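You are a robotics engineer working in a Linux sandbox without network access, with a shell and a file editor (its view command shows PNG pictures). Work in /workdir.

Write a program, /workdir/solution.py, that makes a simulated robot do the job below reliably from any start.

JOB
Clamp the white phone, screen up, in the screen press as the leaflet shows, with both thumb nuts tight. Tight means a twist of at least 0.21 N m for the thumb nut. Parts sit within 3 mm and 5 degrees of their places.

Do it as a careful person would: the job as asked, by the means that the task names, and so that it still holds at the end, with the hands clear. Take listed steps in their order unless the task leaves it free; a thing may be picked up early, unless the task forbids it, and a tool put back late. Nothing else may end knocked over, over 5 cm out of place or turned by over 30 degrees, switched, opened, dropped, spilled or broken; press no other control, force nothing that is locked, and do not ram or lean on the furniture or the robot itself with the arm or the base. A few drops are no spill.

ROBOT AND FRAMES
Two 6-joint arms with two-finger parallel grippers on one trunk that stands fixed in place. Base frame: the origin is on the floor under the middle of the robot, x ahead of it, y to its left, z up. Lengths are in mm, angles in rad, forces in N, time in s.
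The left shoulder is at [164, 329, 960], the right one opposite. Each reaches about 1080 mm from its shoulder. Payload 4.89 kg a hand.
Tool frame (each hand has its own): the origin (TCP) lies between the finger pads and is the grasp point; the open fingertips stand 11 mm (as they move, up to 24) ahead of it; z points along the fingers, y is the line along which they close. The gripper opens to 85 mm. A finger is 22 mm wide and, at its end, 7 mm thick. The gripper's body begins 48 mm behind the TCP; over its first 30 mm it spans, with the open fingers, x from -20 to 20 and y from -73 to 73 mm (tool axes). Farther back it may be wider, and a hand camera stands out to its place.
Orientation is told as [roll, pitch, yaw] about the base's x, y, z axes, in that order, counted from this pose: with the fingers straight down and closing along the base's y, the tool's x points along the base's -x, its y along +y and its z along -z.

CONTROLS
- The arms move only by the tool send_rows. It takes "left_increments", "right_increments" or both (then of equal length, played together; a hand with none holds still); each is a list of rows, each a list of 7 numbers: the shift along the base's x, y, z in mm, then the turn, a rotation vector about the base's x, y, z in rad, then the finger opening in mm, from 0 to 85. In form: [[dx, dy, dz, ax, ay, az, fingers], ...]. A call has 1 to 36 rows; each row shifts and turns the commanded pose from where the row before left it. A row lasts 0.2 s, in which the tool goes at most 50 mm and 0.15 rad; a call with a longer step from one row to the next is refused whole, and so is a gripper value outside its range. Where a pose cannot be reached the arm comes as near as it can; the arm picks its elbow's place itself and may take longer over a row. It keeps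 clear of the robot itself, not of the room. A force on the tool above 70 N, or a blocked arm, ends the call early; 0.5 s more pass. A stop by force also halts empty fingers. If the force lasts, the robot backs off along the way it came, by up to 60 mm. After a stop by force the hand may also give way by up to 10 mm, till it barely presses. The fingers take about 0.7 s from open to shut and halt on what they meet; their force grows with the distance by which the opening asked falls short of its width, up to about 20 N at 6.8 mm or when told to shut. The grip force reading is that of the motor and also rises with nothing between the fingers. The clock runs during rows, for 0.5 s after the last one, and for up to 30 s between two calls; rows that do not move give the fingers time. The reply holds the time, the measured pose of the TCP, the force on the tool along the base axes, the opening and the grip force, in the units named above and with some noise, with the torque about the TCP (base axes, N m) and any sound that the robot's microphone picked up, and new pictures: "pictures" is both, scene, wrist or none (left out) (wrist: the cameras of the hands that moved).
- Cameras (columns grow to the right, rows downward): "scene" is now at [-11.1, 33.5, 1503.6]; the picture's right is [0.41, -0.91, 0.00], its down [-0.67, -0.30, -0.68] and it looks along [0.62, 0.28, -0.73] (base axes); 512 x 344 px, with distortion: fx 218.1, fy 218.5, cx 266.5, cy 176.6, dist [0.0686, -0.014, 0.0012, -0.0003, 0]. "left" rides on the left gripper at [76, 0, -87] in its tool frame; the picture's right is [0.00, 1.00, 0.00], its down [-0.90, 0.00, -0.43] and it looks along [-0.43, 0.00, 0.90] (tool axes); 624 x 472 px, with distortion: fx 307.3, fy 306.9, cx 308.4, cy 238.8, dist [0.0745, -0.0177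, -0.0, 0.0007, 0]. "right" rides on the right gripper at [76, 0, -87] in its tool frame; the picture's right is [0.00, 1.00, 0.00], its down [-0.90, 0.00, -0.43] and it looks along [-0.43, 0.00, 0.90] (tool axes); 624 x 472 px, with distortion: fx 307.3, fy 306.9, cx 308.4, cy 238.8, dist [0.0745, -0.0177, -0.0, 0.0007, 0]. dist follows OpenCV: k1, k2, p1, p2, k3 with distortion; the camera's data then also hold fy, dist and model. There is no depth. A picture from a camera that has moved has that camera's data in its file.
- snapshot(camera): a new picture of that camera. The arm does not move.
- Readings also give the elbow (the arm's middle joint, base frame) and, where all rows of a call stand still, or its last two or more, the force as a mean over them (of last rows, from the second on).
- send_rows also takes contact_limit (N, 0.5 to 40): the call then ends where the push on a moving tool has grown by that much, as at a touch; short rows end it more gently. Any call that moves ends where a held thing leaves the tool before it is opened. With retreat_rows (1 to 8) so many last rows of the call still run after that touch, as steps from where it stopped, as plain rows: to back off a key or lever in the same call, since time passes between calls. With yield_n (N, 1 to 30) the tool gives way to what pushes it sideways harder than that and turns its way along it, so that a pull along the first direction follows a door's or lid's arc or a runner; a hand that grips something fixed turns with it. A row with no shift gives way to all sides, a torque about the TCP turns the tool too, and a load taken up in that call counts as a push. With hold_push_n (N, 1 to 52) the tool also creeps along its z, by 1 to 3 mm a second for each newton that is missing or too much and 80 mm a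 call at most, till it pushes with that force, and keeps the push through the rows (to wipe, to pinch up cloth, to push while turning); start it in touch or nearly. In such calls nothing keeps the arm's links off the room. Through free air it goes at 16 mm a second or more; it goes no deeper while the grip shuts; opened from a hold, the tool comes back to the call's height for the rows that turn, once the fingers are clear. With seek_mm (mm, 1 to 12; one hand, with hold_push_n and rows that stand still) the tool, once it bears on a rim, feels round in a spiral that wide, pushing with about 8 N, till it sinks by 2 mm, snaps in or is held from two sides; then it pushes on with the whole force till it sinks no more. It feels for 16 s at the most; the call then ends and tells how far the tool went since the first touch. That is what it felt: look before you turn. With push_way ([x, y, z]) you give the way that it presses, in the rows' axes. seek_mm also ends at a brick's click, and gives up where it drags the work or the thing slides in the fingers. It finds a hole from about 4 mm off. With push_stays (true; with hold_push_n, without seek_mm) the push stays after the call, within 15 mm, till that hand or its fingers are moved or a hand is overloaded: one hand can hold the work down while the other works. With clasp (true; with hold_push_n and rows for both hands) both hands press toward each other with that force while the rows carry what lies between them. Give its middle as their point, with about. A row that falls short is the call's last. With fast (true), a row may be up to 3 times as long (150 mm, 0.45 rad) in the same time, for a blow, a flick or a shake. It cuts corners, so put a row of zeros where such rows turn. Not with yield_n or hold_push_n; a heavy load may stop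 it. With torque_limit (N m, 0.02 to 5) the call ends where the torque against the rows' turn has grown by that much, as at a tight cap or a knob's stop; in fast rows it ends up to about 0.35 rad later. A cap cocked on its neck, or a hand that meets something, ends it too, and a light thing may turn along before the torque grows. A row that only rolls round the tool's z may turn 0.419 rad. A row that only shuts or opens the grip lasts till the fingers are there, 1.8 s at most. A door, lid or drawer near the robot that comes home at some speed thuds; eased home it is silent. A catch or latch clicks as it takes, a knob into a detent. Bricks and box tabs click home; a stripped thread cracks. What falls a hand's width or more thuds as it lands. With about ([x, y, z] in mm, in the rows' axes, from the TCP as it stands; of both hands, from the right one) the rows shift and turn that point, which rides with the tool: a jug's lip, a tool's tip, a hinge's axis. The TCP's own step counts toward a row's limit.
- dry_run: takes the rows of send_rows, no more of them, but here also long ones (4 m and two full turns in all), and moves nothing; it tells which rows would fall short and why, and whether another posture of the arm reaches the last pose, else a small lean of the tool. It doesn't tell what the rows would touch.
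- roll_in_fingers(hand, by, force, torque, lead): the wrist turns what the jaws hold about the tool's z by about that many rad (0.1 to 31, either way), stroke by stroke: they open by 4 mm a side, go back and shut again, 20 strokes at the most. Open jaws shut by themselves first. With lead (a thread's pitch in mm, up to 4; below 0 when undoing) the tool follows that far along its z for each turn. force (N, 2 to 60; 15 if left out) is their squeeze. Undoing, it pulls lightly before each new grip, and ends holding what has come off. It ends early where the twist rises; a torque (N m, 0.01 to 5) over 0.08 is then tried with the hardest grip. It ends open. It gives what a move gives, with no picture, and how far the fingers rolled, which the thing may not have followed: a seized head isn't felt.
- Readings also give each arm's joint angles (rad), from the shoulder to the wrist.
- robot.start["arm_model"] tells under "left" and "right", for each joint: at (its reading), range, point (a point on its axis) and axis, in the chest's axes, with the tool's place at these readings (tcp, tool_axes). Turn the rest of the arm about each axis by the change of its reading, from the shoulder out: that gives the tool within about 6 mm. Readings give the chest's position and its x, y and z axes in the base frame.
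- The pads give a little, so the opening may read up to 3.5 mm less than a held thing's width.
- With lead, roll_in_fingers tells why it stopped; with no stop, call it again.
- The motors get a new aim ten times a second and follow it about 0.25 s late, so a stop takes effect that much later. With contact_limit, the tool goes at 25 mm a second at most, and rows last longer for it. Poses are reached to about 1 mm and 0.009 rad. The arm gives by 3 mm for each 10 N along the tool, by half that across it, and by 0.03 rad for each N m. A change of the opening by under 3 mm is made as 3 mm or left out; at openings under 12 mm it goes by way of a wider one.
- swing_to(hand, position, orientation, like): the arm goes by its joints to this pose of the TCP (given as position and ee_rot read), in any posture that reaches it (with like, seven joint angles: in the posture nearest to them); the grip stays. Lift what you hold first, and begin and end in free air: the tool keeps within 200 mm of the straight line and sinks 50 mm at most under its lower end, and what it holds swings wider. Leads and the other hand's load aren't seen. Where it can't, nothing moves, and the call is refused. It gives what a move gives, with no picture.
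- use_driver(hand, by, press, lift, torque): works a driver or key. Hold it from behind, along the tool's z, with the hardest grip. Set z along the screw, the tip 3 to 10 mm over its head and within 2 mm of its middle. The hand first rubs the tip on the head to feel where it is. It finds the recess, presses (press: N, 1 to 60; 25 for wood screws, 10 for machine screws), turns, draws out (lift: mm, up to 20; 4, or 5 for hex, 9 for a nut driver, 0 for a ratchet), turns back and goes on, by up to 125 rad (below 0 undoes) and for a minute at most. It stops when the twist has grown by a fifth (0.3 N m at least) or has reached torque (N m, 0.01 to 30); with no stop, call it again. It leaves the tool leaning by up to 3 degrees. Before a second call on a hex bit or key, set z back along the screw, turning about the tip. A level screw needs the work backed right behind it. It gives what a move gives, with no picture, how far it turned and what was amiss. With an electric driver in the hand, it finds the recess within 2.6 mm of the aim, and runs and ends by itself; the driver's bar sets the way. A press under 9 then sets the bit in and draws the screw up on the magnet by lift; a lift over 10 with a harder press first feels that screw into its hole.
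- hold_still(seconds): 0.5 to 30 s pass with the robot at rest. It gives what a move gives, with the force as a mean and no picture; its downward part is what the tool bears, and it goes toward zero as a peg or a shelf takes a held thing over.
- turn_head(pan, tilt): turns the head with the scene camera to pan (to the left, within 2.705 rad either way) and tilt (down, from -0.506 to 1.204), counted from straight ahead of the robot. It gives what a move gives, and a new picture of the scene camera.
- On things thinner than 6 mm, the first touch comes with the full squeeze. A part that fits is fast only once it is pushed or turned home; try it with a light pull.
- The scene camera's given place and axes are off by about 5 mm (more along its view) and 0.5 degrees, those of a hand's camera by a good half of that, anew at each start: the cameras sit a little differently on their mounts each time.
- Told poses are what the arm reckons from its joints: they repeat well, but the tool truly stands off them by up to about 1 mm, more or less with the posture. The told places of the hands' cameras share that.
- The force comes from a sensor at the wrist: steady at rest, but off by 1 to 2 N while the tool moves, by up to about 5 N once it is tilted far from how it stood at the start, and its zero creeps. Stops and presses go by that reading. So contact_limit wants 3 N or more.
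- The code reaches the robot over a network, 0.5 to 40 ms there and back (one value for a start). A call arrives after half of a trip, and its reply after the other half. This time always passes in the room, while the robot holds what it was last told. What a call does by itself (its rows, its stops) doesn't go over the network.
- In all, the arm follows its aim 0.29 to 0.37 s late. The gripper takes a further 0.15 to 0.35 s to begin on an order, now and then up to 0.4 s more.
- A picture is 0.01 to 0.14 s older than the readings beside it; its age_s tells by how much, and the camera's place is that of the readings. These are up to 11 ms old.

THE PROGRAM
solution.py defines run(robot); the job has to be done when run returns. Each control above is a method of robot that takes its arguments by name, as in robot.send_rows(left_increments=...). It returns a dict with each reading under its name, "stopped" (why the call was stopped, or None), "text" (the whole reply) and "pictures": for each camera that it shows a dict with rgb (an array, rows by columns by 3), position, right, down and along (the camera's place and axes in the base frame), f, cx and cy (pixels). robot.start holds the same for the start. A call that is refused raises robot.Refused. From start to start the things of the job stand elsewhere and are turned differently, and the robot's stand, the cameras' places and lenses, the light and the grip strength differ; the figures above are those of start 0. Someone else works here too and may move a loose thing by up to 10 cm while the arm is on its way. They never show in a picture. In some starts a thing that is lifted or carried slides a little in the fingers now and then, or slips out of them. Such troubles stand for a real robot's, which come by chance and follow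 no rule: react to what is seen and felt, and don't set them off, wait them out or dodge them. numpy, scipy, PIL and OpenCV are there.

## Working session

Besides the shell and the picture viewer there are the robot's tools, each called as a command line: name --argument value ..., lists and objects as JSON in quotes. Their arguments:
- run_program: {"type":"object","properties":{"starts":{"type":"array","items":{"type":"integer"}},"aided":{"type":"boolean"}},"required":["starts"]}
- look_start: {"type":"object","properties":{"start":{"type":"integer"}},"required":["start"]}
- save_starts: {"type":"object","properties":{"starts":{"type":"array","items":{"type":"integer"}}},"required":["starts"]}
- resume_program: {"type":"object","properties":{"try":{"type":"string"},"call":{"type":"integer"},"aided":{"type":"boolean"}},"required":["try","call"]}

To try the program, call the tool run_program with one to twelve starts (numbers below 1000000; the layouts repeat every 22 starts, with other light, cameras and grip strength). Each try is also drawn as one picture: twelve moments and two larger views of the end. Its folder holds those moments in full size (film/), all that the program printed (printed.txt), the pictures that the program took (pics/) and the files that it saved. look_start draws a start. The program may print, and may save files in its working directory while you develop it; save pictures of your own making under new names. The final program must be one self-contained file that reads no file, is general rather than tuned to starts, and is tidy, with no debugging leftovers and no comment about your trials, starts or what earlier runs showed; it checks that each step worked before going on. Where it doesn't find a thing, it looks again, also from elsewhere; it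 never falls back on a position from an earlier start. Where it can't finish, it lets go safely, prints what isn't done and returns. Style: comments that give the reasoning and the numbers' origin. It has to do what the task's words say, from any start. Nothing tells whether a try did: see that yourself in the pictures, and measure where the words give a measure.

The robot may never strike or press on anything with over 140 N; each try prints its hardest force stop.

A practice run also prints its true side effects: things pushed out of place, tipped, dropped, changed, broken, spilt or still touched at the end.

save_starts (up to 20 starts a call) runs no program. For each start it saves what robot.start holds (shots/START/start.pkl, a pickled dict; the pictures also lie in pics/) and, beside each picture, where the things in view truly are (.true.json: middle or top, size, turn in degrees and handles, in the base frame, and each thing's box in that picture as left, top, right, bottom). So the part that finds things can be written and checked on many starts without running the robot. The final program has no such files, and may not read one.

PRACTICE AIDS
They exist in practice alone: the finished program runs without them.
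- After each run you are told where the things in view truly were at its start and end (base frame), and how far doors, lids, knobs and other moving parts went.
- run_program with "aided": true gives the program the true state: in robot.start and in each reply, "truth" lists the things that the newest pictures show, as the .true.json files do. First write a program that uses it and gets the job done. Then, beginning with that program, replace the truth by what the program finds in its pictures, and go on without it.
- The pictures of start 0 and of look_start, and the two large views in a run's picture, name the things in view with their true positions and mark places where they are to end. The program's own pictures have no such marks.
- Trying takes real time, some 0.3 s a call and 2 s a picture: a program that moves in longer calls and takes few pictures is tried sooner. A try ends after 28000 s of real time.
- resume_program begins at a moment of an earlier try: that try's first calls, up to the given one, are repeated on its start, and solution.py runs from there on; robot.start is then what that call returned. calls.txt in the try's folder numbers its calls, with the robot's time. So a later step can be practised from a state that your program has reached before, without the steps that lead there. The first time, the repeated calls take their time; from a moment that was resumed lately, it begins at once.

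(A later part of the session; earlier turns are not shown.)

View /workdir/runs/032_start53/film.png

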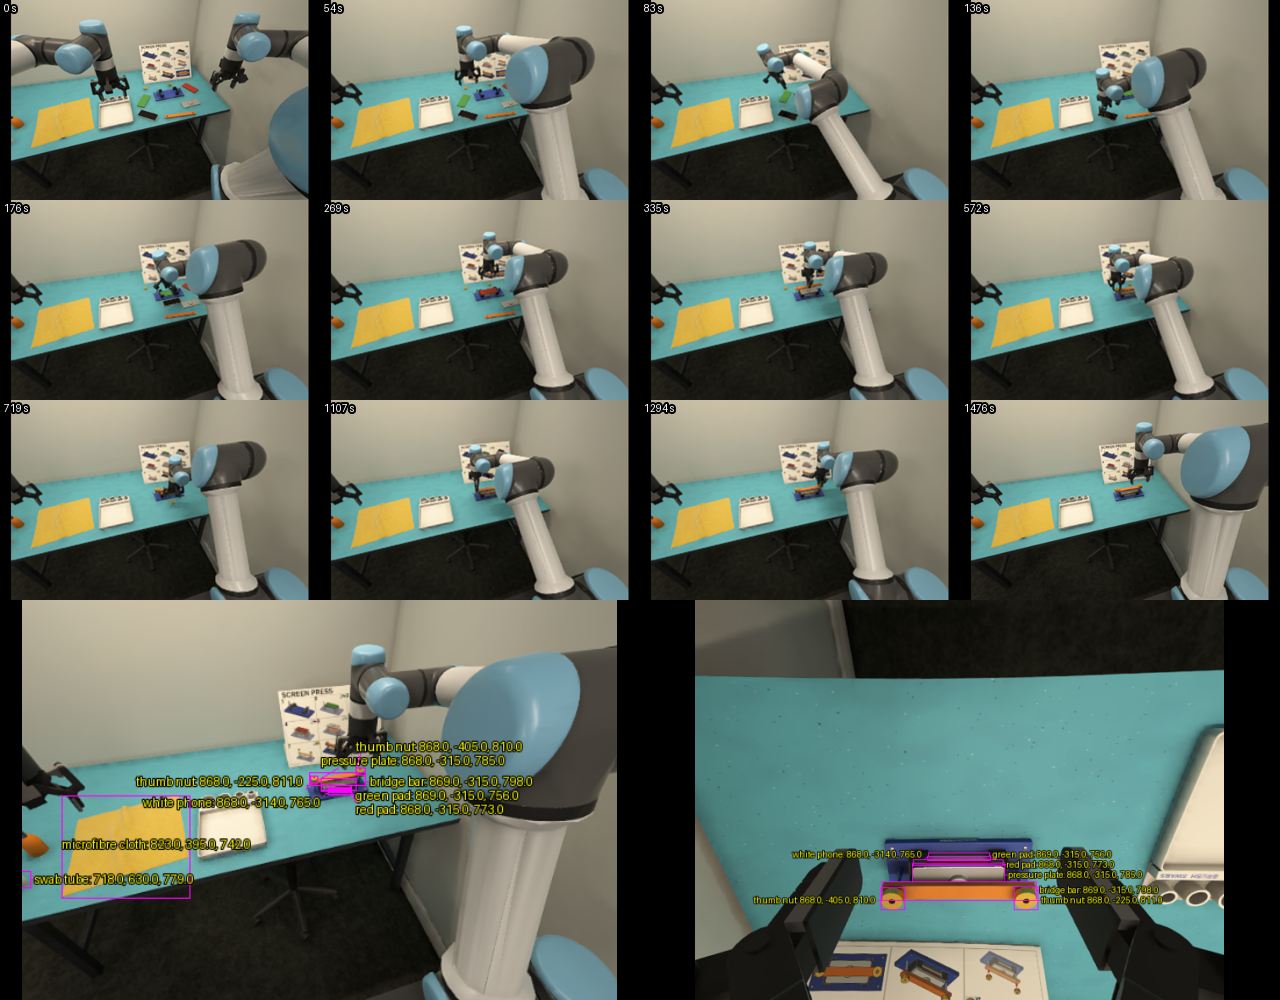

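run_program --starts '[56,57,58,59,60,61,62,63,64,65,66,67]'

```text
start 56: the program ran to its end; ended at 1218 s after 546 calls; force stops 0; side effects: none; picture: runs/033_start56/film.png
truly, at the start (base frame, mm): green pad middle [873.0, -2.0, 744.0], turned -151.0 degrees; white phone middle [745.0, -91.0, 745.0], turned -93.0 degrees; red pad middle [888.0, -399.0, 744.0], turned 131.0 degrees; pressure plate middle [677.0, -400.0, 748.0], turned -17.0 degrees; bridge bar middle [662.0, -66.0, 745.0], turned 97.0 degrees; thumb nut middle [932.0, -127.0, 747.0], turned -16.0 degrees; thumb nut middle [750.0, -199.0, 747.0], turned -97.0 degrees
truly, at the end (base frame, mm): green pad middle [868.0, -215.0, 756.0], turned -90.0 degrees; white phone middle [868.0, -214.0, 765.0], turned -90.0 degrees; red pad middle [868.0, -215.0, 773.0], turned 90.0 degrees; pressure plate middle [869.0, -216.0, 785.0], turned -90.0 degrees; bridge bar middle [869.0, -214.0, 798.0], turned 90.0 degrees; thumb nut middle [868.0, -125.0, 811.0], turned 27.0 degrees; thumb nut middle [868.0, -305.0, 811.0], turned -98.0 degrees; swab tube middle [718.0, 730.0, 779.0], turned -90.0 degrees; microfibre cloth middle [823.0, 495.0, 742.0], its own corners [[644.0, 627.0, 741.0], [687.0, 318.0, 741.0], [1002.0, 366.0, 741.0], [957.0, 667.0, 741.0]], 99% lying open
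fitting the red pad: stopped in row 6 (right hand): the held thing left the tool; the commanded pose is now the measured one; trying again
fitting the bridge bar: stopped in row 8 (right hand): the held thing left the tool; the commanded pose is now the measured one; trying again
The second thumb nut bore 0.42 N m.
The first thumb nut bore 0.42 N m.
The second thumb nut bore 0.42 N m.
The first thumb nut bore 0.41 N m.
The second thumb nut bore 0.38 N m.
The first thumb nut bore 0.35 N m.
The phone is clamped and both thumb nuts are tight.

start 57: the program ran to its end; ended at 1268 s after 632 calls; force stops 0; side effects: none; picture: runs/033_start57/film.png
truly, at the start (base frame, mm): green pad middle [836.0, -25.0, 744.0], turned 169.0 degrees; white phone middle [735.0, -171.0, 745.0], turned -99.0 degrees; red pad middle [954.0, -410.0, 744.0], turned 22.0 degrees; pressure plate middle [742.0, -342.0, 748.0], turned -82.0 degrees; bridge bar middle [666.0, -395.0, 745.0], turned 86.0 degrees; thumb nut middle [951.0, -237.0, 747.0], turned -16.0 degrees; thumb nut middle [970.0, -306.0, 747.0], turned 126.0 degrees; cleaning tray middle [800.0, 185.0, 754.0], turned -90.0 degrees
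truly, at the end (base frame, mm): green pad middle [869.0, -215.0, 756.0], turned 90.0 degrees; white phone middle [869.0, -215.0, 765.0], turned -90.0 degrees; red pad middle [868.0, -215.0, 773.0], turned 90.0 degrees; pressure plate middle [869.0, -215.0, 785.0], turned -90.0 degrees; bridge bar middle [868.0, -215.0, 798.0], turned 90.0 degrees; thumb nut middle [868.0, -125.0, 811.0], turned 94.0 degrees; thumb nut middle [868.0, -305.0, 810.0], turned 79.0 degrees; swab tube middle [718.0, 730.0, 779.0], turned -90.0 degrees; microfibre cloth middle [823.0, 495.0, 742.0], its own corners [[644.0, 627.0, 741.0], [687.0, 318.0, 741.0], [1002.0, 366.0, 741.0], [957.0, 667.0, 741.0]], 99% lying open; dust brush middle [708.0, 815.0, 781.0], turned -90.0 degrees; air blower middle [838.0, 735.0, 792.0], turned -90.0 degrees
fitting the green pad: the green pad is not where it was; trying again
fitting the bridge bar: stopped in row 6 (right hand): the held thing left the tool; the commanded pose is now the measured one; trying again
The second thumb nut bore 0.39 N m.
The first thumb nut bore 0.35 N m.
The second thumb nut bore 0.40 N m.
The first thumb nut bore 0.38 N m.
The second thumb nut bore 0.27 N m.
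The first thumb nut bore 0.32 N m.
The phone is clamped and both thumb nuts are tight.

start 58: the program ran to its end; ended at 1314 s after 633 calls; force stops 0; side effects: none; picture: runs/033_start58/film.png
truly, at the start (base frame, mm): green pad middle [774.0, -76.0, 744.0], turned -100.0 degrees; white phone middle [958.0, -231.0, 745.0], turned -102.0 degrees; red pad middle [915.0, -424.0, 744.0], turned -114.0 degrees; pressure plate middle [707.0, -444.0, 748.0], turned 139.0 degrees; bridge bar middle [650.0, -245.0, 745.0], turned -91.0 degrees; thumb nut middle [695.0, 17.0, 747.0], turned -149.0 degrees; thumb nut middle [825.0, -514.0, 747.0], turned -4.0 degrees; cleaning tray middle [800.0, 185.0, 754.0], turned -90.0 degrees
truly, at the end (base frame, mm): green pad middle [868.0, -215.0, 756.0], turned -90.0 degrees; white phone middle [868.0, -215.0, 765.0], turned -90.0 degrees; red pad middle [868.0, -215.0, 773.0], turned -90.0 degrees; pressure plate middle [868.0, -215.0, 785.0], turned 90.0 degrees; bridge bar middle [868.0, -215.0, 798.0], turned -90.0 degrees; thumb nut middle [868.0, -305.0, 811.0], turned -141.0 degrees; thumb nut middle [868.0, -125.0, 811.0], turned 34.0 degrees; microfibre cloth middle [823.0, 495.0, 742.0], its own corners [[644.0, 627.0, 741.0], [687.0, 318.0, 741.0], [1002.0, 366.0, 741.0], [957.0, 667.0, 741.0]], 99% lying open
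fitting the green pad: the green pad is not where it was; trying again
The second thumb nut bore 0.37 N m.
The first thumb nut bore 0.34 N m.
The second thumb nut bore 0.33 N m.
The first thumb nut bore 0.36 N m.
The second thumb nut bore 0.31 N m.
The first thumb nut bore 0.31 N m.
The phone is clamped and both thumb nuts are tight.

start 59: the program ran to its end; ended at 969 s after 408 calls; force stops 0; side effects: none; picture: runs/033_start59/film.png
truly, at the start (base frame, mm): green pad middle [583.0, 611.0, 744.0], turned 42.0 degrees; white phone middle [558.0, 474.0, 745.0], turned 136.0 degrees; red pad middle [817.0, 269.0, 744.0], turned -51.0 degrees; pressure plate middle [670.0, 356.0, 748.0], turned -49.0 degrees; bridge bar middle [634.0, 286.0, 745.0], turned 135.0 degrees; thumb nut middle [436.0, 466.0, 747.0], turned 169.0 degrees; thumb nut middle [769.0, 572.0, 747.0], turned -90.0 degrees; cleaning tray middle [399.0, 732.0, 754.0], turned -45.0 degrees
truly, at the end (base frame, mm): green pad middle [731.0, 496.0, 756.0], turned -45.0 degrees; white phone middle [731.0, 497.0, 765.0], turned 135.0 degrees; red pad middle [731.0, 497.0, 773.0], turned -45.0 degrees; pressure plate middle [731.0, 497.0, 785.0], turned -45.0 degrees; bridge bar middle [730.0, 497.0, 798.0], turned 135.0 degrees; thumb nut middle [794.0, 433.0, 811.0], turned -140.0 degrees; thumb nut middle [667.0, 561.0, 811.0], turned -49.0 degrees
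The second thumb nut bore 0.42 N m.
The first thumb nut bore 0.42 N m.
The second thumb nut bore 0.45 N m.
The first thumb nut bore 0.45 N m.
The second thumb nut bore 0.32 N m.
The first thumb nut bore 0.28 N m.
The phone is clamped and both thumb nuts are tight.

start 60: the program ran to its end; ended at 1286 s after 654 calls; force stops 0; side effects: none; picture: runs/033_start60/film.png
truly, at the start (base frame, mm): green pad middle [909.0, -83.0, 744.0], turned -126.0 degrees; white phone middle [762.0, -90.0, 745.0], turned 43.0 degrees; red pad middle [891.0, -470.0, 744.0], turned 114.0 degrees; pressure plate middle [729.0, -390.0, 748.0], turned -91.0 degrees; bridge bar middle [641.0, -430.0, 745.0], turned 106.0 degrees; thumb nut middle [793.0, -363.0, 747.0], turned 87.0 degrees; thumb nut middle [699.0, -235.0, 747.0], turned 46.0 degrees
truly, at the end (base frame, mm): green pad middle [869.0, -265.0, 756.0], turned -90.0 degrees; white phone middle [869.0, -264.0, 765.0], turned 90.0 degrees; red pad middle [868.0, -265.0, 773.0], turned 90.0 degrees; pressure plate middle [868.0, -266.0, 785.0], turned -90.0 degrees; bridge bar middle [868.0, -265.0, 798.0], turned 90.0 degrees; thumb nut middle [868.0, -175.0, 811.0], turned -178.0 degrees; thumb nut middle [868.0, -355.0, 811.0], turned 57.0 degrees; microfibre cloth middle [823.0, 445.0, 742.0], its own corners [[644.0, 577.0, 741.0], [687.0, 268.0, 741.0], [1002.0, 316.0, 741.0], [957.0, 617.0, 741.0]], 99% lying open
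fitting the phone: the phone is not where it was; trying again
fitting the bridge bar: stopped in row 10 (right hand): the held thing left the tool; the commanded pose is now the measured one; trying again
fitting the first thumb nut: stopped in row 22 (right hand): the held thing left the tool; the commanded pose is now the measured one; trying again
The second thumb nut bore 0.40 N m.
The first thumb nut bore 0.39 N m.
The second thumb nut bore 0.40 N m.
The first thumb nut bore 0.40 N m.
The second thumb nut bore 0.26 N m.
The first thumb nut bore 0.32 N m.
The phone is clamped and both thumb nuts are tight.

start 61: the program ran to its end; ended at 1810 s after 969 calls; force stops 0; side effects: none; picture: runs/033_start61/film.png
truly, at the start (base frame, mm): green pad middle [942.0, -10.0, 744.0], turned 115.0 degrees; white phone middle [799.0, -12.0, 745.0], turned -90.0 degrees; red pad middle [941.0, -438.0, 744.0], turned 97.0 degrees; pressure plate middle [813.0, -478.0, 748.0], turned -95.0 degrees; bridge bar middle [686.0, -112.0, 745.0], turned -85.0 degrees; thumb nut middle [942.0, -249.0, 747.0], turned 154.0 degrees; cleaning tray middle [800.0, 185.0, 754.0], turned -90.0 degrees
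truly, at the end (base frame, mm): green pad middle [868.0, -215.0, 756.0], turned 91.0 degrees; white phone middle [869.0, -214.0, 765.0], turned -90.0 degrees; red pad middle [868.0, -214.0, 773.0], turned 91.0 degrees; pressure plate middle [867.0, -216.0, 785.0], turned -90.0 degrees; bridge bar middle [867.0, -216.0, 798.0], turned -90.0 degrees; thumb nut middle [868.0, -305.0, 810.0], turned 29.0 degrees; thumb nut middle [868.0, -125.0, 811.0], turned 74.0 degrees; swab tube middle [718.0, 730.0, 779.0], turned -90.0 degrees; microfibre cloth middle [823.0, 495.0, 742.0], its own corners [[644.0, 627.0, 741.0], [687.0, 318.0, 741.0], [1002.0, 366.0, 741.0], [957.0, 667.0, 741.0]], 99% lying open; dust brush middle [708.0, 815.0, 781.0], turned -90.0 degrees; air blower middle [838.0, 735.0, 792.0], turned -90.0 degrees
fitting the phone: the phone is not where it was; trying again
The second thumb nut bore 0.23 N m.
The first thumb nut bore 0.29 N m.
The second thumb nut bore 0.27 N m.
The second thumb nut bore 0.30 N m.
The first thumb nut bore 0.31 N m.
The second thumb nut bore 0.30 N m.
The first thumb nut bore 0.28 N m.
The second thumb nut bore 0.28 N m.
The first thumb nut bore 0.28 N m.
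The phone is clamped and both thumb nuts are tight.

start 62: the program ran to its end; ended at 1034 s after 396 calls; force stops 0; side effects: none; picture: runs/033_start62/film.png
truly, at the start (base frame, mm): green pad middle [937.0, -43.0, 744.0], turned 137.0 degrees; white phone middle [762.0, -69.0, 745.0], turned -141.0 degrees; red pad middle [865.0, -454.0, 744.0], turned 82.0 degrees; pressure plate middle [725.0, -325.0, 748.0], turned -90.0 degrees; bridge bar middle [635.0, -229.0, 745.0], turned -92.0 degrees; thumb nut middle [694.0, -191.0, 747.0], turned 93.0 degrees; thumb nut middle [736.0, -444.0, 747.0], turned 15.0 degrees; cleaning tray middle [800.0, 185.0, 754.0], turned -90.0 degrees
truly, at the end (base frame, mm): green pad middle [868.0, -215.0, 756.0], turned 90.0 degrees; white phone middle [868.0, -214.0, 765.0], turned -90.0 degrees; red pad middle [868.0, -214.0, 773.0], turned 90.0 degrees; pressure plate middle [868.0, -215.0, 785.0], turned -90.0 degrees; bridge bar middle [868.0, -215.0, 798.0], turned -90.0 degrees; thumb nut middle [868.0, -125.0, 811.0], turned -113.0 degrees; thumb nut middle [868.0, -305.0, 810.0], turned -45.0 degrees; microfibre cloth middle [823.0, 495.0, 742.0], its own corners [[644.0, 627.0, 741.0], [687.0, 318.0, 741.0], [1002.0, 366.0, 741.0], [957.0, 667.0, 741.0]], 99% lying open
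fitting the green pad: stopped in row 13 (right hand): the held thing left the tool; the commanded pose is now the measured one; trying again
The second thumb nut bore 0.50 N m.
The first thumb nut bore 0.43 N m.
The second thumb nut bore 0.55 N m.
The first thumb nut bore 0.51 N m.
The second thumb nut bore 0.27 N m.
The first thumb nut bore 0.32 N m.
The phone is clamped and both thumb nuts are tight.

start 63: the program ran to its end; ended at 1085 s after 505 calls; force stops 0; side effects: none; picture: runs/033_start63/film.png
truly, at the start (base frame, mm): green pad middle [941.0, -117.0, 744.0], turned 82.0 degrees; white phone middle [762.0, -134.0, 745.0], turned -95.0 degrees; red pad middle [909.0, -525.0, 744.0], turned -95.0 degrees; pressure plate middle [687.0, -510.0, 748.0], turned -3.0 degrees; bridge bar middle [727.0, -355.0, 745.0], turned -80.0 degrees; thumb nut middle [654.0, -197.0, 747.0], turned -88.0 degrees; thumb nut middle [939.0, -276.0, 747.0], turned 117.0 degrees; cleaning tray middle [800.0, 85.0, 754.0], turned -90.0 degrees
truly, at the end (base frame, mm): green pad middle [868.0, -315.0, 756.0], turned 90.0 degrees; white phone middle [869.0, -315.0, 765.0], turned -90.0 degrees; red pad middle [868.0, -315.0, 773.0], turned -90.0 degrees; pressure plate middle [869.0, -314.0, 785.0], turned 90.0 degrees; bridge bar middle [869.0, -315.0, 798.0], turned -90.0 degrees; thumb nut middle [868.0, -405.0, 811.0], turned -93.0 degrees; thumb nut middle [868.0, -225.0, 811.0], turned 82.0 degrees; microfibre cloth middle [823.0, 395.0, 742.0], its own corners [[644.0, 527.0, 741.0], [687.0, 218.0, 741.0], [1002.0, 266.0, 741.0], [957.0, 567.0, 741.0]], 99% lying open; swab tube middle [718.0, 630.0, 779.0], turned -90.0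 degrees
The second thumb nut bore 0.46 N m.
The first thumb nut bore 0.45 N m.
The second thumb nut bore 0.39 N m.
The first thumb nut bore 0.44 N m.
The second thumb nut bore 0.29 N m.
The first thumb nut bore 0.27 N m.
The phone is clamped and both thumb nuts are tight.

start 64: the program ran to its end; ended at 1083 s after 430 calls; force stops 0; side effects: none; picture: runs/033_start64/film.png
truly, at the start (base frame, mm): green pad middle [961.0, -18.0, 744.0], turned -89.0 degrees; white phone middle [824.0, -29.0, 745.0], turned -73.0 degrees; red pad middle [893.0, -388.0, 744.0], turned 161.0 degrees; pressure plate middle [741.0, -269.0, 748.0], turned -73.0 degrees; bridge bar middle [651.0, -264.0, 745.0], turned -97.0 degrees; thumb nut middle [940.0, -239.0, 747.0], turned 40.0 degrees; thumb nut middle [727.0, -129.0, 747.0], turned -38.0 degrees; cleaning tray middle [800.0, 185.0, 754.0], turned -90.0 degrees
truly, at the end (base frame, mm): green pad middle [868.0, -216.0, 756.0], turned -90.0 degrees; white phone middle [868.0, -215.0, 764.0], turned -90.0 degrees; red pad middle [868.0, -215.0, 773.0], turned 90.0 degrees; pressure plate middle [868.0, -216.0, 785.0], turned -90.0 degrees; bridge bar middle [868.0, -215.0, 798.0], turned -89.0 degrees; thumb nut middle [868.0, -305.0, 811.0], turned -66.0 degrees; thumb nut middle [868.0, -125.0, 809.0], turned -123.0 degrees; swab tube middle [718.0, 730.0, 779.0], turned -90.0 degrees; microfibre cloth middle [823.0, 495.0, 742.0], its own corners [[644.0, 627.0, 741.0], [687.0, 318.0, 741.0], [1002.0, 366.0, 741.0], [957.0, 667.0, 741.0]], 99% lying open; dust brush middle [708.0, 815.0, 781.0], turned -90.0 degrees; air blower middle [838.0, 735.0, 792.0], turned -90.0 degrees
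The second thumb nut bore 0.43 N m.
The first thumb nut bore 0.45 N m.
The second thumb nut bore 0.44 N m.
The first thumb nut bore 0.43 N m.
The second thumb nut bore 0.36 N m.
The first thumb nut bore 0.33 N m.
The phone is clamped and both thumb nuts are tight.

start 65: the program ran to its end; ended at 1007 s after 402 calls; force stops 0; side effects: none; picture: runs/033_start65/film.png
truly, at the start (base frame, mm): green pad middle [918.0, -30.0, 744.0], turned 119.0 degrees; white phone middle [753.0, -36.0, 745.0], turned -166.0 degrees; red pad middle [941.0, -394.0, 744.0], turned 123.0 degrees; pressure plate middle [687.0, -414.0, 748.0], turned 37.0 degrees; bridge bar middle [694.0, -240.0, 745.0], turned -130.0 degrees; thumb nut middle [803.0, -234.0, 747.0], turned -8.0 degrees; thumb nut middle [815.0, -453.0, 747.0], turned -6.0 degrees
truly, at the end (base frame, mm): green pad middle [868.0, -215.0, 756.0], turned 90.0 degrees; white phone middle [868.0, -216.0, 765.0], turned 90.0 degrees; red pad middle [868.0, -216.0, 773.0], turned 90.0 degrees; pressure plate middle [868.0, -215.0, 785.0], turned 90.0 degrees; bridge bar middle [868.0, -215.0, 798.0], turned -90.0 degrees; thumb nut middle [868.0, -305.0, 811.0], turned 13.0 degrees; thumb nut middle [868.0, -125.0, 811.0], turned 27.0 degrees; microfibre cloth middle [823.0, 495.0, 742.0], its own corners [[644.0, 627.0, 741.0], [687.0, 318.0, 741.0], [1002.0, 366.0, 741.0], [957.0, 667.0, 741.0]], 99% lying open
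The second thumb nut bore 0.42 N m.
The first thumb nut bore 0.47 N m.
The second thumb nut bore 0.45 N m.
The first thumb nut bore 0.47 N m.
The second thumb nut bore 0.35 N m.
The first thumb nut bore 0.33 N m.
The phone is clamped and both thumb nuts are tight.

start 66: the program ran to its end; ended at 978 s after 394 calls; force stops 0; side effects: none; picture: runs/033_start66/film.png
truly, at the start (base frame, mm): green pad middle [687.0, 661.0, 744.0], turned -145.0 degrees; white phone middle [466.0, 522.0, 745.0], turned -93.0 degrees; red pad middle [879.0, 296.0, 744.0], turned 134.0 degrees; pressure plate middle [810.0, 207.0, 748.0], turned 121.0 degrees; bridge bar middle [625.0, 282.0, 745.0], turned 135.0 degrees; thumb nut middle [582.0, 571.0, 747.0], turned -17.0 degrees; thumb nut middle [593.0, 448.0, 747.0], turned 5.0 degrees; cleaning tray middle [399.0, 732.0, 754.0], turned -45.0 degrees
truly, at the end (base frame, mm): green pad middle [730.0, 497.0, 756.0], turned 135.0 degrees; white phone middle [731.0, 497.0, 765.0], turned -45.0 degrees; red pad middle [731.0, 497.0, 773.0], turned 135.0 degrees; pressure plate middle [731.0, 497.0, 785.0], turned 135.0 degrees; bridge bar middle [730.0, 497.0, 798.0], turned 135.0 degrees; thumb nut middle [667.0, 561.0, 811.0], turned 21.0 degrees; thumb nut middle [794.0, 433.0, 811.0], turned 60.0 degrees
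The second thumb nut bore 0.51 N m.
The first thumb nut bore 0.46 N m.
The second thumb nut bore 0.48 N m.
The first thumb nut bore 0.50 N m.
The second thumb nut bore 0.36 N m.
The first thumb nut bore 0.33 N m.
The phone is clamped and both thumb nuts are tight.

start 67: the program ran to its end; ended at 1179 s after 555 calls; force stops 0; side effects: none; picture: runs/033_start67/film.png
truly, at the start (base frame, mm): green pad middle [849.0, 2.0, 744.0], turned -23.0 degrees; white phone middle [714.0, -61.0, 745.0], turned 93.0 degrees; red pad middle [820.0, -464.0, 744.0], turned 172.0 degrees; pressure plate middle [762.0, -302.0, 748.0], turned 123.0 degrees; bridge bar middle [642.0, -211.0, 745.0], turned 96.0 degrees; thumb nut middle [952.0, -103.0, 747.0], turned -47.0 degrees; thumb nut middle [739.0, -171.0, 747.0], turned 139.0 degrees; cleaning tray middle [800.0, 185.0, 754.0], turned -90.0 degrees
truly, at the end (base frame, mm): green pad middle [868.0, -215.0, 756.0], turned -90.0 degrees; white phone middle [868.0, -215.0, 765.0], turned 90.0 degrees; red pad middle [868.0, -215.0, 773.0], turned 90.0 degrees; pressure plate middle [868.0, -216.0, 785.0], turned 90.0 degrees; bridge bar middle [868.0, -215.0, 798.0], turned 90.0 degrees; thumb nut middle [868.0, -125.0, 811.0], turned -93.0 degrees; thumb nut middle [868.0, -305.0, 811.0], turned 155.0 degrees; swab tube middle [718.0, 730.0, 779.0], turned -90.0 degrees; microfibre cloth middle [823.0, 495.0, 742.0], its own corners [[644.0, 627.0, 741.0], [687.0, 318.0, 741.0], [1002.0, 366.0, 741.0], [957.0, 667.0, 741.0]], 99% lying open
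fitting the green pad: the green pad is not where it was; trying again
The second thumb nut bore 0.33 N m.
The first thumb nut bore 0.43 N m.
The second thumb nut bore 0.36 N m.
The first thumb nut bore 0.42 N m.
The second thumb nut bore 0.33 N m.
The first thumb nut bore 0.30 N m.
The phone is clamped and both thumb nuts are tight.
```

```bash
cd /workdir && mkdir -p old/v21 && cp src/*.py solution.py old/v21/ && ls runs/033_start61 && tail -3 runs/033_start61/calls.txt
```

```text
calls.txt
film
film.png
pics
printed.txt
solution.py
967 1804.0 s send_rows
968 1805.5 s send_rows
969 1809.6 s send_rows
```

run_program --starts '[68,69,70,71,72,73,74,75,76,77,78,79]'

```text
start 68: the program ran to its end; ended at 1278 s after 641 calls; force stops 0; side effects: none; picture: runs/034_start68/film.png
truly, at the start (base frame, mm): green pad middle [902.0, -67.0, 744.0], turned 87.0 degrees; white phone middle [763.0, -53.0, 745.0], turned -7.0 degrees; red pad middle [873.0, -447.0, 744.0], turned -102.0 degrees; pressure plate middle [708.0, -492.0, 748.0], turned -160.0 degrees; bridge bar middle [681.0, -316.0, 745.0], turned -86.0 degrees; thumb nut middle [654.0, -68.0, 747.0], turned -126.0 degrees; thumb nut middle [734.0, -238.0, 747.0], turned -173.0 degrees; cleaning tray middle [800.0, 135.0, 754.0], turned -90.0 degrees
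truly, at the end (base frame, mm): green pad middle [868.0, -265.0, 756.0], turned 90.0 degrees; white phone middle [868.0, -265.0, 765.0], turned -90.0 degrees; red pad middle [868.0, -264.0, 773.0], turned -91.0 degrees; pressure plate middle [867.0, -265.0, 785.0], turned -90.0 degrees; bridge bar middle [867.0, -264.0, 798.0], turned -90.0 degrees; thumb nut middle [868.0, -355.0, 810.0], turned 117.0 degrees; thumb nut middle [868.0, -175.0, 811.0], turned -101.0 degrees; microfibre cloth middle [823.0, 445.0, 742.0], its own corners [[644.0, 577.0, 741.0], [687.0, 268.0, 741.0], [1002.0, 316.0, 741.0], [957.0, 617.0, 741.0]], 99% lying open; swab tube middle [718.0, 680.0, 779.0], turned -90.0 degrees
fitting the phone: the phone is not where it was; trying again
The second thumb nut bore 0.42 N m.
The first thumb nut bore 0.40 N m.
The second thumb nut bore 0.41 N m.
The first thumb nut bore 0.38 N m.
The second thumb nut bore 0.27 N m.
The first thumb nut bore 0.34 N m.
The phone is clamped and both thumb nuts are tight.

start 69: the program ran to its end; ended at 921 s after 334 calls; force stops 0; side effects: none; picture: runs/034_start69/film.png
truly, at the start (base frame, mm): green pad middle [923.0, -48.0, 744.0], turned -172.0 degrees; white phone middle [723.0, -116.0, 745.0], turned -89.0 degrees; red pad middle [848.0, -401.0, 744.0], turned -80.0 degrees; pressure plate middle [727.0, -296.0, 748.0], turned -90.0 degrees; bridge bar middle [652.0, -288.0, 745.0], turned -86.0 degrees; thumb nut middle [946.0, -408.0, 747.0], turned -175.0 degrees; thumb nut middle [938.0, -248.0, 747.0], turned -50.0 degrees; cleaning tray middle [800.0, 185.0, 754.0], turned -90.0 degrees
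truly, at the end (base frame, mm): green pad middle [868.0, -214.0, 756.0], turned 90.0 degrees; white phone middle [868.0, -214.0, 765.0], turned -90.0 degrees; red pad middle [868.0, -215.0, 773.0], turned -90.0 degrees; pressure plate middle [869.0, -216.0, 785.0], turned -90.0 degrees; bridge bar middle [868.0, -216.0, 798.0], turned -90.0 degrees; thumb nut middle [868.0, -305.0, 811.0], turned -172.0 degrees; thumb nut middle [868.0, -125.0, 811.0], turned 25.0 degrees; microfibre cloth middle [823.0, 495.0, 742.0], its own corners [[644.0, 627.0, 741.0], [687.0, 318.0, 741.0], [1002.0, 366.0, 741.0], [957.0, 667.0, 741.0]], 99% lying open; swab tube middle [718.0, 730.0, 779.0], turned -90.0 degrees; dust brush middle [708.0, 815.0, 781.0], turned -90.0 degrees; air blower middle [838.0, 735.0, 792.0], turned -90.0 degrees
fitting the green pad: the green pad is not where it was; trying again
The second thumb nut bore 0.44 N m.
The first thumb nut bore 0.44 N m.
The second thumb nut bore 0.49 N m.
The first thumb nut bore 0.47 N m.
The second thumb nut bore 0.30 N m.
The first thumb nut bore 0.26 N m.
The phone is clamped and both thumb nuts are tight.

start 70: the program ran to its end; ended at 1055 s after 447 calls; force stops 0; side effects: none; picture: runs/034_start70/film.png
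truly, at the start (base frame, mm): green pad middle [877.0, -30.0, 744.0], turned -87.0 degrees; white phone middle [725.0, -156.0, 745.0], turned -83.0 degrees; red pad middle [871.0, -452.0, 744.0], turned 133.0 degrees; pressure plate middle [732.0, -421.0, 748.0], turned 108.0 degrees; bridge bar middle [644.0, -87.0, 745.0], turned -98.0 degrees; thumb nut middle [966.0, -184.0, 747.0], turned 62.0 degrees; thumb nut middle [980.0, -133.0, 747.0], turned 98.0 degrees; cleaning tray middle [800.0, 185.0, 754.0], turned -90.0 degrees
truly, at the end (base frame, mm): green pad middle [868.0, -215.0, 756.0], turned -90.0 degrees; white phone middle [869.0, -215.0, 765.0], turned -90.0 degrees; red pad middle [868.0, -215.0, 773.0], turned 90.0 degrees; pressure plate middle [868.0, -216.0, 785.0], turned 90.0 degrees; bridge bar middle [868.0, -215.0, 798.0], turned -91.0 degrees; thumb nut middle [868.0, -305.0, 811.0], turned -51.0 degrees; thumb nut middle [868.0, -125.0, 810.0], turned -60.0 degrees; swab tube middle [718.0, 730.0, 779.0], turned -90.0 degrees; microfibre cloth middle [823.0, 495.0, 742.0], its own corners [[644.0, 627.0, 741.0], [687.0, 318.0, 741.0], [1002.0, 366.0, 741.0], [957.0, 667.0, 741.0]], 99% lying open; dust brush middle [708.0, 815.0, 781.0], turned -90.0 degrees; air blower middle [838.0, 735.0, 792.0], turned -90.0 degrees
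fitting the first thumb nut: stopped in row 6 (right hand): the held thing left the tool; the commanded pose is now the measured one; trying again
The second thumb nut bore 0.43 N m.
The first thumb nut bore 0.43 N m.
The second thumb nut bore 0.47 N m.
The first thumb nut bore 0.47 N m.
The second thumb nut bore 0.29 N m.
The first thumb nut bore 0.34 N m.
The phone is clamped and both thumb nuts are tight.

start 71: the program ran to its end; ended at 938 s after 405 calls; force stops 0; side effects: none; picture: runs/034_start71/film.png
truly, at the start (base frame, mm): green pad middle [907.0, -129.0, 744.0], turned -72.0 degrees; white phone middle [771.0, -177.0, 745.0], turned 17.0 degrees; red pad middle [899.0, -498.0, 744.0], turned -127.0 degrees; pressure plate middle [738.0, -502.0, 748.0], turned -33.0 degrees; bridge bar middle [664.0, -265.0, 745.0], turned -88.0 degrees; thumb nut middle [930.0, -383.0, 747.0], turned -74.0 degrees; thumb nut middle [726.0, -396.0, 747.0], turned -7.0 degrees; cleaning tray middle [800.0, 85.0, 754.0], turned -90.0 degrees
truly, at the end (base frame, mm): green pad middle [869.0, -316.0, 756.0], turned -90.0 degrees; white phone middle [868.0, -315.0, 765.0], turned 90.0 degrees; red pad middle [868.0, -314.0, 773.0], turned -90.0 degrees; pressure plate middle [868.0, -315.0, 785.0], turned -90.0 degrees; bridge bar middle [869.0, -315.0, 798.0], turned -90.0 degrees; thumb nut middle [868.0, -225.0, 811.0], turned 11.0 degrees; thumb nut middle [868.0, -405.0, 810.0], turned -7.0 degrees; microfibre cloth middle [823.0, 395.0, 742.0], its own corners [[644.0, 527.0, 741.0], [687.0, 218.0, 741.0], [1002.0, 266.0, 741.0], [957.0, 567.0, 741.0]], 99% lying open; swab tube middle [718.0, 630.0, 779.0], turned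 -90.0 degrees
The second thumb nut bore 0.43 N m.
The first thumb nut bore 0.42 N m.
The second thumb nut bore 0.46 N m.
The first thumb nut bore 0.42 N m.
The second thumb nut bore 0.38 N m.
The first thumb nut bore 0.26 N m.
The phone is clamped and both thumb nuts are tight.

start 72: the program ran to its end; ended at 956 s after 398 calls; force stops 0; side effects: none; picture: runs/034_start72/film.png
truly, at the start (base frame, mm): green pad middle [905.0, -33.0, 744.0], turned 1.0 degrees; white phone middle [732.0, -19.0, 745.0], turned -105.0 degrees; red pad middle [907.0, -434.0, 744.0], turned 83.0 degrees; pressure plate middle [792.0, -377.0, 748.0], turned -66.0 degrees; bridge bar middle [665.0, -260.0, 745.0], turned -91.0 degrees; thumb nut middle [930.0, 33.0, 747.0], turned -28.0 degrees; thumb nut middle [645.0, -41.0, 747.0], turned -109.0 degrees; swab tube middle [718.0, 730.0, 779.0], turned -90.0 degrees
truly, at the end (base frame, mm): green pad middle [868.0, -215.0, 756.0], turned -90.0 degrees; white phone middle [868.0, -214.0, 765.0], turned -90.0 degrees; red pad middle [868.0, -215.0, 773.0], turned 90.0 degrees; pressure plate middle [868.0, -216.0, 785.0], turned -90.0 degrees; bridge bar middle [868.0, -215.0, 798.0], turned -90.0 degrees; thumb nut middle [868.0, -125.0, 811.0], turned 47.0 degrees; thumb nut middle [868.0, -305.0, 810.0], turned -147.0 degrees; swab tube middle [718.0, 730.0, 779.0], turned -90.0 degrees
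The second thumb nut bore 0.44 N m.
The first thumb nut bore 0.42 N m.
The second thumb nut bore 0.43 N m.
The first thumb nut bore 0.46 N m.
The second thumb nut bore 0.38 N m.
The first thumb nut bore 0.27 N m.
The phone is clamped and both thumb nuts are tight.

start 73: the program ran to its end; ended at 1240 s after 487 calls; force stops 0; side effects: none; picture: runs/034_start73/film.png
truly, at the start (base frame, mm): green pad middle [905.0, -67.0, 744.0], turned 3.0 degrees; white phone middle [745.0, -22.0, 745.0], turned 108.0 degrees; red pad middle [956.0, -479.0, 744.0], turned -99.0 degrees; pressure plate middle [719.0, -426.0, 748.0], turned -22.0 degrees; bridge bar middle [690.0, -222.0, 745.0], turned -82.0 degrees; thumb nut middle [782.0, -171.0, 747.0], turned 155.0 degrees; thumb nut middle [773.0, -277.0, 747.0], turned -130.0 degrees; cleaning tray middle [800.0, 185.0, 754.0], turned -90.0 degrees
truly, at the end (base frame, mm): green pad middle [868.0, -215.0, 756.0], turned 90.0 degrees; white phone middle [868.0, -215.0, 765.0], turned 90.0 degrees; red pad middle [868.0, -215.0, 773.0], turned -90.0 degrees; pressure plate middle [868.0, -215.0, 785.0], turned -90.0 degrees; bridge bar middle [868.0, -215.0, 798.0], turned -90.0 degrees; thumb nut middle [868.0, -125.0, 811.0], turned 133.0 degrees; thumb nut middle [868.0, -305.0, 811.0], turned -76.0 degrees; swab tube middle [718.0, 730.0, 779.0], turned -90.0 degrees; microfibre cloth middle [823.0, 495.0, 742.0], its own corners [[644.0, 627.0, 741.0], [687.0, 318.0, 741.0], [1002.0, 366.0, 741.0], [957.0, 667.0, 741.0]], 99% lying open
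fitting the green pad: the green pad cannot be set in as it is held; trying again
fitting the pressure plate: stopped in row 6 (right hand): the held thing left the tool; the commanded pose is now the measured one; trying again
fitting the second thumb nut: stopped in row 12 (right hand): the held thing left the tool; the commanded pose is now the measured one; trying again
fitting the second thumb nut: the second thumb nut has slid far in the fingers; trying again
fitting the second thumb nut: stopped in row 18 (right hand): the held thing left the tool; the commanded pose is now the measured one; trying again
The second thumb nut bore 0.46 N m.
The first thumb nut bore 0.51 N m.
The second thumb nut bore 0.43 N m.
The first thumb nut bore 0.50 N m.
The second thumb nut bore 0.35 N m.
The first thumb nut bore 0.33 N m.
The phone is clamped and both thumb nuts are tight.

start 74: the program ran to its end; ended at 943 s after 387 calls; force stops 0; side effects: none; picture: runs/034_start74/film.png
truly, at the start (base frame, mm): green pad middle [934.0, -42.0, 744.0], turned -37.0 degrees; white phone middle [797.0, -28.0, 745.0], turned -84.0 degrees; red pad middle [825.0, -467.0, 744.0], turned 80.0 degrees; pressure plate middle [807.0, -245.0, 748.0], turned -67.0 degrees; bridge bar middle [714.0, -215.0, 745.0], turned -90.0 degrees; thumb nut middle [655.0, -283.0, 747.0], turned 105.0 degrees; thumb nut middle [732.0, -434.0, 747.0], turned 175.0 degrees
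truly, at the end (base frame, mm): green pad middle [919.0, -215.0, 756.0], turned -90.0 degrees; white phone middle [918.0, -215.0, 765.0], turned -90.0 degrees; red pad middle [918.0, -215.0, 773.0], turned 90.0 degrees; pressure plate middle [918.0, -215.0, 785.0], turned -90.0 degrees; bridge bar middle [918.0, -215.0, 798.0], turned -90.0 degrees; thumb nut middle [918.0, -125.0, 811.0], turned 160.0 degrees; thumb nut middle [918.0, -305.0, 811.0], turned 168.0 degrees; swab tube middle [768.0, 730.0, 779.0], turned -90.0 degrees
fitting the first thumb nut: the first thumb nut is not where it was; trying again
The second thumb nut bore 0.50 N m.
The first thumb nut bore 0.43 N m.
The second thumb nut bore 0.47 N m.
The first thumb nut bore 0.46 N m.
The second thumb nut bore 0.27 N m.
The first thumb nut bore 0.26 N m.
The phone is clamped and both thumb nuts are tight.

start 75: the program ran to its end; ended at 1155 s after 474 calls; force stops 1, the hardest at 70 N; side effects: none; picture: runs/034_start75/film.png
truly, at the start (base frame, mm): green pad middle [850.0, -118.0, 744.0], turned -32.0 degrees; white phone middle [696.0, -116.0, 745.0], turned -128.0 degrees; red pad middle [899.0, -509.0, 744.0], turned -152.0 degrees; pressure plate middle [727.0, -439.0, 748.0], turned -87.0 degrees; bridge bar middle [639.0, -326.0, 745.0], turned -96.0 degrees; thumb nut middle [985.0, -360.0, 747.0], turned -126.0 degrees; thumb nut middle [988.0, -156.0, 747.0], turned 40.0 degrees; cleaning tray middle [800.0, 85.0, 754.0], turned -90.0 degrees
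truly, at the end (base frame, mm): green pad middle [868.0, -315.0, 756.0], turned -90.0 degrees; white phone middle [868.0, -314.0, 765.0], turned -90.0 degrees; red pad middle [869.0, -314.0, 773.0], turned -90.0 degrees; pressure plate middle [868.0, -315.0, 785.0], turned -90.0 degrees; bridge bar middle [868.0, -314.0, 798.0], turned -90.0 degrees; thumb nut middle [868.0, -225.0, 811.0], turned -88.0 degrees; thumb nut middle [868.0, -405.0, 811.0], turned 27.0 degrees; microfibre cloth middle [823.0, 395.0, 742.0], its own corners [[644.0, 527.0, 741.0], [687.0, 218.0, 741.0], [1002.0, 266.0, 741.0], [957.0, 567.0, 741.0]], 99% lying open; swab tube middle [718.0, 630.0, 779.0], turned -90.0 degrees
fitting the phone: stopped in row 12 (right hand): the held thing left the tool; the commanded pose is now the measured one; trying again
fitting the pressure plate: stopped in row 7 (right hand): the held thing left the tool; the commanded pose is now the measured one; trying again
fitting the first thumb nut: the first thumb nut is not where it was; trying again
fitting the second thumb nut: stopped in row 13 (right hand): the force on the tool passed its limit at 70 N (the readings are from after the stop); the commanded pose is now the measured one; trying again
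fitting the second thumb nut: stopped in row 3 (right hand): the held thing left the tool; the commanded pose is now the measured one; trying again
The second thumb nut bore 0.50 N m.
The first thumb nut bore 0.48 N m.
The second thumb nut bore 0.48 N m.
The first thumb nut bore 0.44 N m.
The second thumb nut bore 0.43 N m.
The first thumb nut bore 0.42 N m.
The phone is clamped and both thumb nuts are tight.

start 76: the program ran to its end; ended at 893 s after 339 calls; force stops 0; side effects: none; picture: runs/034_start76/film.png
truly, at the start (base frame, mm): green pad middle [882.0, -21.0, 744.0], turned -29.0 degrees; white phone middle [753.0, -9.0, 745.0], turned -92.0 degrees; red pad middle [821.0, -446.0, 744.0], turned -87.0 degrees; pressure plate middle [715.0, -312.0, 748.0], turned -173.0 degrees; bridge bar middle [678.0, -140.0, 745.0], turned 90.0 degrees; thumb nut middle [752.0, -158.0, 747.0], turned 54.0 degrees; thumb nut middle [627.0, -176.0, 747.0], turned 81.0 degrees
truly, at the end (base frame, mm): green pad middle [869.0, -215.0, 756.0], turned -90.0 degrees; white phone middle [868.0, -215.0, 765.0], turned -90.0 degrees; red pad middle [868.0, -215.0, 773.0], turned -90.0 degrees; pressure plate middle [868.0, -214.0, 785.0], turned -90.0 degrees; bridge bar middle [868.0, -215.0, 798.0], turned 90.0 degrees; thumb nut middle [868.0, -125.0, 811.0], turned 73.0 degrees; thumb nut middle [868.0, -305.0, 811.0], turned 90.0 degrees; leaflet middle [1033.0, -331.0, 873.0], turned -103.0 degrees; swab tube middle [718.0, 730.0, 779.0], turned -90.0 degrees; microfibre cloth middle [823.0, 495.0, 742.0], its own corners [[644.0, 627.0, 741.0], [687.0, 318.0, 741.0], [1002.0, 366.0, 741.0], [957.0, 667.0, 741.0]], 99% lying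 open
The second thumb nut bore 0.46 N m.
The first thumb nut bore 0.44 N m.
The second thumb nut bore 0.49 N m.
The first thumb nut bore 0.43 N m.
The second thumb nut bore 0.30 N m.
The first thumb nut bore 0.39 N m.
The phone is clamped and both thumb nuts are tight.

start 77: the program ran to its end; ended at 1288 s after 656 calls; force stops 0; side effects: none; picture: runs/034_start77/film.png
truly, at the start (base frame, mm): green pad middle [1040.0, -41.0, 744.0], turned -167.0 degrees; white phone middle [779.0, -65.0, 745.0], turned -6.0 degrees; red pad middle [902.0, -476.0, 744.0], turned 65.0 degrees; pressure plate middle [761.0, -509.0, 748.0], turned -66.0 degrees; bridge bar middle [705.0, -223.0, 745.0], turned -104.0 degrees; thumb nut middle [800.0, -180.0, 747.0], turned 163.0 degrees; thumb nut middle [808.0, -318.0, 747.0], turned 104.0 degrees; cleaning tray middle [850.0, 135.0, 754.0], turned -90.0 degrees
truly, at the end (base frame, mm): green pad middle [919.0, -265.0, 756.0], turned -90.0 degrees; white phone middle [919.0, -266.0, 765.0], turned -90.0 degrees; red pad middle [918.0, -265.0, 773.0], turned 90.0 degrees; pressure plate middle [918.0, -265.0, 785.0], turned -90.0 degrees; bridge bar middle [918.0, -265.0, 798.0], turned -90.0 degrees; thumb nut middle [918.0, -355.0, 810.0], turned 125.0 degrees; thumb nut middle [918.0, -175.0, 811.0], turned -162.0 degrees; swab tube middle [768.0, 680.0, 779.0], turned -90.0 degrees; microfibre cloth middle [873.0, 445.0, 742.0], its own corners [[694.0, 577.0, 741.0], [737.0, 268.0, 741.0], [1052.0, 316.0, 741.0], [1007.0, 617.0, 741.0]], 99% lying open
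The second thumb nut bore 0.41 N m.
The first thumb nut bore 0.40 N m.
The second thumb nut bore 0.41 N m.
The first thumb nut bore 0.39 N m.
The second thumb nut bore 0.35 N m.
The first thumb nut bore 0.32 N m.
The phone is clamped and both thumb nuts are tight.

start 78: the program ran to its end; ended at 923 s after 372 calls; force stops 0; side effects: none; picture: runs/034_start78/film.png
truly, at the start (base frame, mm): green pad middle [873.0, -2.0, 744.0], turned -151.0 degrees; white phone middle [745.0, -91.0, 745.0], turned -93.0 degrees; red pad middle [888.0, -399.0, 744.0], turned 131.0 degrees; pressure plate middle [677.0, -400.0, 748.0], turned -17.0 degrees; bridge bar middle [662.0, -66.0, 745.0], turned 97.0 degrees; thumb nut middle [932.0, -127.0, 747.0], turned -16.0 degrees; thumb nut middle [750.0, -199.0, 747.0], turned -97.0 degrees; cleaning tray middle [800.0, 185.0, 754.0], turned -90.0 degrees
truly, at the end (base frame, mm): green pad middle [867.0, -215.0, 756.0], turned -90.0 degrees; white phone middle [868.0, -215.0, 765.0], turned -90.0 degrees; red pad middle [869.0, -215.0, 773.0], turned 90.0 degrees; pressure plate middle [868.0, -216.0, 785.0], turned -90.0 degrees; bridge bar middle [869.0, -215.0, 798.0], turned 90.0 degrees; thumb nut middle [868.0, -125.0, 811.0], turned 84.0 degrees; thumb nut middle [868.0, -305.0, 810.0], turned -138.0 degrees; swab tube middle [718.0, 730.0, 779.0], turned -90.0 degrees; microfibre cloth middle [823.0, 495.0, 742.0], its own corners [[644.0, 627.0, 741.0], [687.0, 318.0, 741.0], [1002.0, 366.0, 741.0], [957.0, 667.0, 741.0]], 99% lying open; dust brush middle [708.0, 815.0, 781.0], turned -90.0 degrees; air blower middle [838.0, 735.0, 792.0], turned -90.0 degrees
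fitting the red pad: stopped in row 17 (right hand): the held thing left the tool; the commanded pose is now the measured one; trying again
The second thumb nut bore 0.43 N m.
The first thumb nut bore 0.46 N m.
The second thumb nut bore 0.50 N m.
The first thumb nut bore 0.46 N m.
The second thumb nut bore 0.43 N m.
The first thumb nut bore 0.36 N m.
The phone is clamped and both thumb nuts are tight.

start 79: the program ran to its end; ended at 1013 s after 440 calls; force stops 0; side effects: none; picture: runs/034_start79/film.png
truly, at the start (base frame, mm): green pad middle [836.0, -25.0, 744.0], turned 169.0 degrees; white phone middle [735.0, -171.0, 745.0], turned -99.0 degrees; red pad middle [954.0, -410.0, 744.0], turned 22.0 degrees; pressure plate middle [742.0, -342.0, 748.0], turned -82.0 degrees; bridge bar middle [666.0, -395.0, 745.0], turned 86.0 degrees; thumb nut middle [951.0, -237.0, 747.0], turned -16.0 degrees; thumb nut middle [970.0, -306.0, 747.0], turned 126.0 degrees; cleaning tray middle [800.0, 185.0, 754.0], turned -90.0 degrees
truly, at the end (base frame, mm): green pad middle [869.0, -215.0, 756.0], turned 90.0 degrees; white phone middle [868.0, -215.0, 765.0], turned -90.0 degrees; red pad middle [868.0, -215.0, 773.0], turned 90.0 degrees; pressure plate middle [868.0, -216.0, 785.0], turned -90.0 degrees; bridge bar middle [867.0, -216.0, 798.0], turned 90.0 degrees; thumb nut middle [868.0, -305.0, 811.0], turned -37.0 degrees; thumb nut middle [868.0, -125.0, 811.0], turned 177.0 degrees; swab tube middle [718.0, 730.0, 779.0], turned -90.0 degrees; microfibre cloth middle [823.0, 495.0, 742.0], its own corners [[644.0, 627.0, 741.0], [687.0, 318.0, 741.0], [1002.0, 366.0, 741.0], [957.0, 667.0, 741.0]], 99% lying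 open
fitting the green pad: stopped in row 30 (right hand): the held thing left the tool; the commanded pose is now the measured one; trying again
The second thumb nut bore 0.35 N m.
The first thumb nut bore 0.42 N m.
The second thumb nut bore 0.43 N m.
The first thumb nut bore 0.45 N m.
The second thumb nut bore 0.33 N m.
The first thumb nut bore 0.38 N m.
The phone is clamped and both thumb nuts are tight.
```

```bash
cd /workdir && grep -n "force\|stop" runs/034_start75/calls.txt | head; sed -n 255,345p runs/034_start75/calls.txt | tr '\n' ';' ; ls runs/034_start75/pics | grep png | tail -32 | tr '\n' ' '; ls runs/034_start75/film; cat runs/034_start75/pics/$(ls runs/034_start75/pics | grep json | tail -1)
```

```text
255 623.8 s send_rows;256 623.8 s snapshot;257 626.0 s send_rows;258 627.2 s send_rows;259 629.5 s send_rows;260 631.6 s send_rows;261 632.9 s send_rows;262 632.9 s snapshot;263 635.9 s send_rows;264 637.5 s send_rows;265 638.8 s send_rows;266 640.3 s send_rows;267 641.8 s send_rows;268 644.9 s send_rows;269 644.9 s snapshot;270 647.9 s send_rows;271 647.9 s snapshot;272 650.1 s send_rows;273 651.4 s send_rows;274 652.4 s send_rows;275 654.7 s send_rows;276 656.8 s send_rows;277 658.0 s send_rows;278 658.1 s snapshot;279 661.3 s send_rows;280 663.5 s send_rows;281 664.5 s send_rows;282 665.8 s send_rows;283 667.2 s send_rows;284 668.9 s send_rows;285 671.6 s send_rows;286 671.6 s snapshot;287 677.6 s send_rows;288 677.6 s snapshot;289 685.6 s send_rows;290 687.5 s send_rows;291 687.5 s snapshot;292 695.9 s send_rows;293 695.9 s snapshot;294 698.2 s send_rows;295 699.4 s send_rows;296 701.7 s send_rows;297 702.9 s send_rows;298 704.2 s send_rows;299 704.2 s snapshot;300 711.4 s send_rows;301 711.5 s snapshot;302 712.6 s send_rows;303 713.6 s send_rows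;304 714.7 s send_rows;305 716.1 s send_rows;306 716.2 s snapshot;307 717.3 s send_rows;308 718.3 s send_rows;309 719.8 s send_rows;310 724.7 s send_rows;311 726.3 s send_rows;312 727.8 s send_rows;313 729.3 s send_rows;314 734.6 s send_rows;315 734.6 s snapshot;316 736.2 s send_rows;317 741.9 s send_rows;318 743.2 s send_rows;319 744.2 s send_rows;320 746.1 s send_rows;321 814.6 s roll_in_fingers;322 816.0 s send_rows;323 817.8 s send_rows;324 825.7 s send_rows;325 826.9 s send_rows;326 826.9 s snapshot;327 828.5 s send_rows;328 834.2 s send_rows;329 835.5 s send_rows;330 836.5 s send_rows;331 837.6 s send_rows;332 839.4 s send_rows;333 893.7 s roll_in_fingers;334 895.1 s send_rows;335 896.6 s send_rows;336 900.1 s send_rows;337 900.1 s snapshot;338 901.7 s send_rows;339 907.4 s send_rows;340 908.7 s send_rows;341 910.5 s send_rows;342 919.1 s roll_in_fingers;343 920.5 s send_rows;344 921.4 s send_rows;345 928.3 s send_rows;209_right.png 211_right.png 215_right.png 217_right.png 221_right.png 223_right.png 232_right.png 240_right.png 242_right.png 250_right.png 252_right.png 255_right.png 263_right.png 275_right.png 290_right.png 292_right.png 294_right.png 300_right.png 308_right.png 310_right.png 317_right.png 325_right.png 327_right.png 331_right.png 333_right.png 339_right.png 341_right.png 346_right.png 356_right.png 368_right.png 380_right.png 518_right.png 00_0s.png
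01_33s.png
02_67s.png
03_113s.png
04_153s.png
05_193s.png
06_250s.png
07_319s.png
08_403s.png
09_686s.png
10_950s.png
11_1155s.png
{"position": [802.1, -314.8, 1024.3], "right": [0.0039, 1.0, -0.0006], "down": [0.9034, -0.0033, 0.4288], "along": [0.4287, -0.0021, -0.9034], "f": 307.3, "cx": 308.4, "cy": 238.8, "fy": 306.9, "dist": [0.0745, -0.0177, -0.0, 0.0007, 0], "model": "radial", "age_s": 0.03}
```

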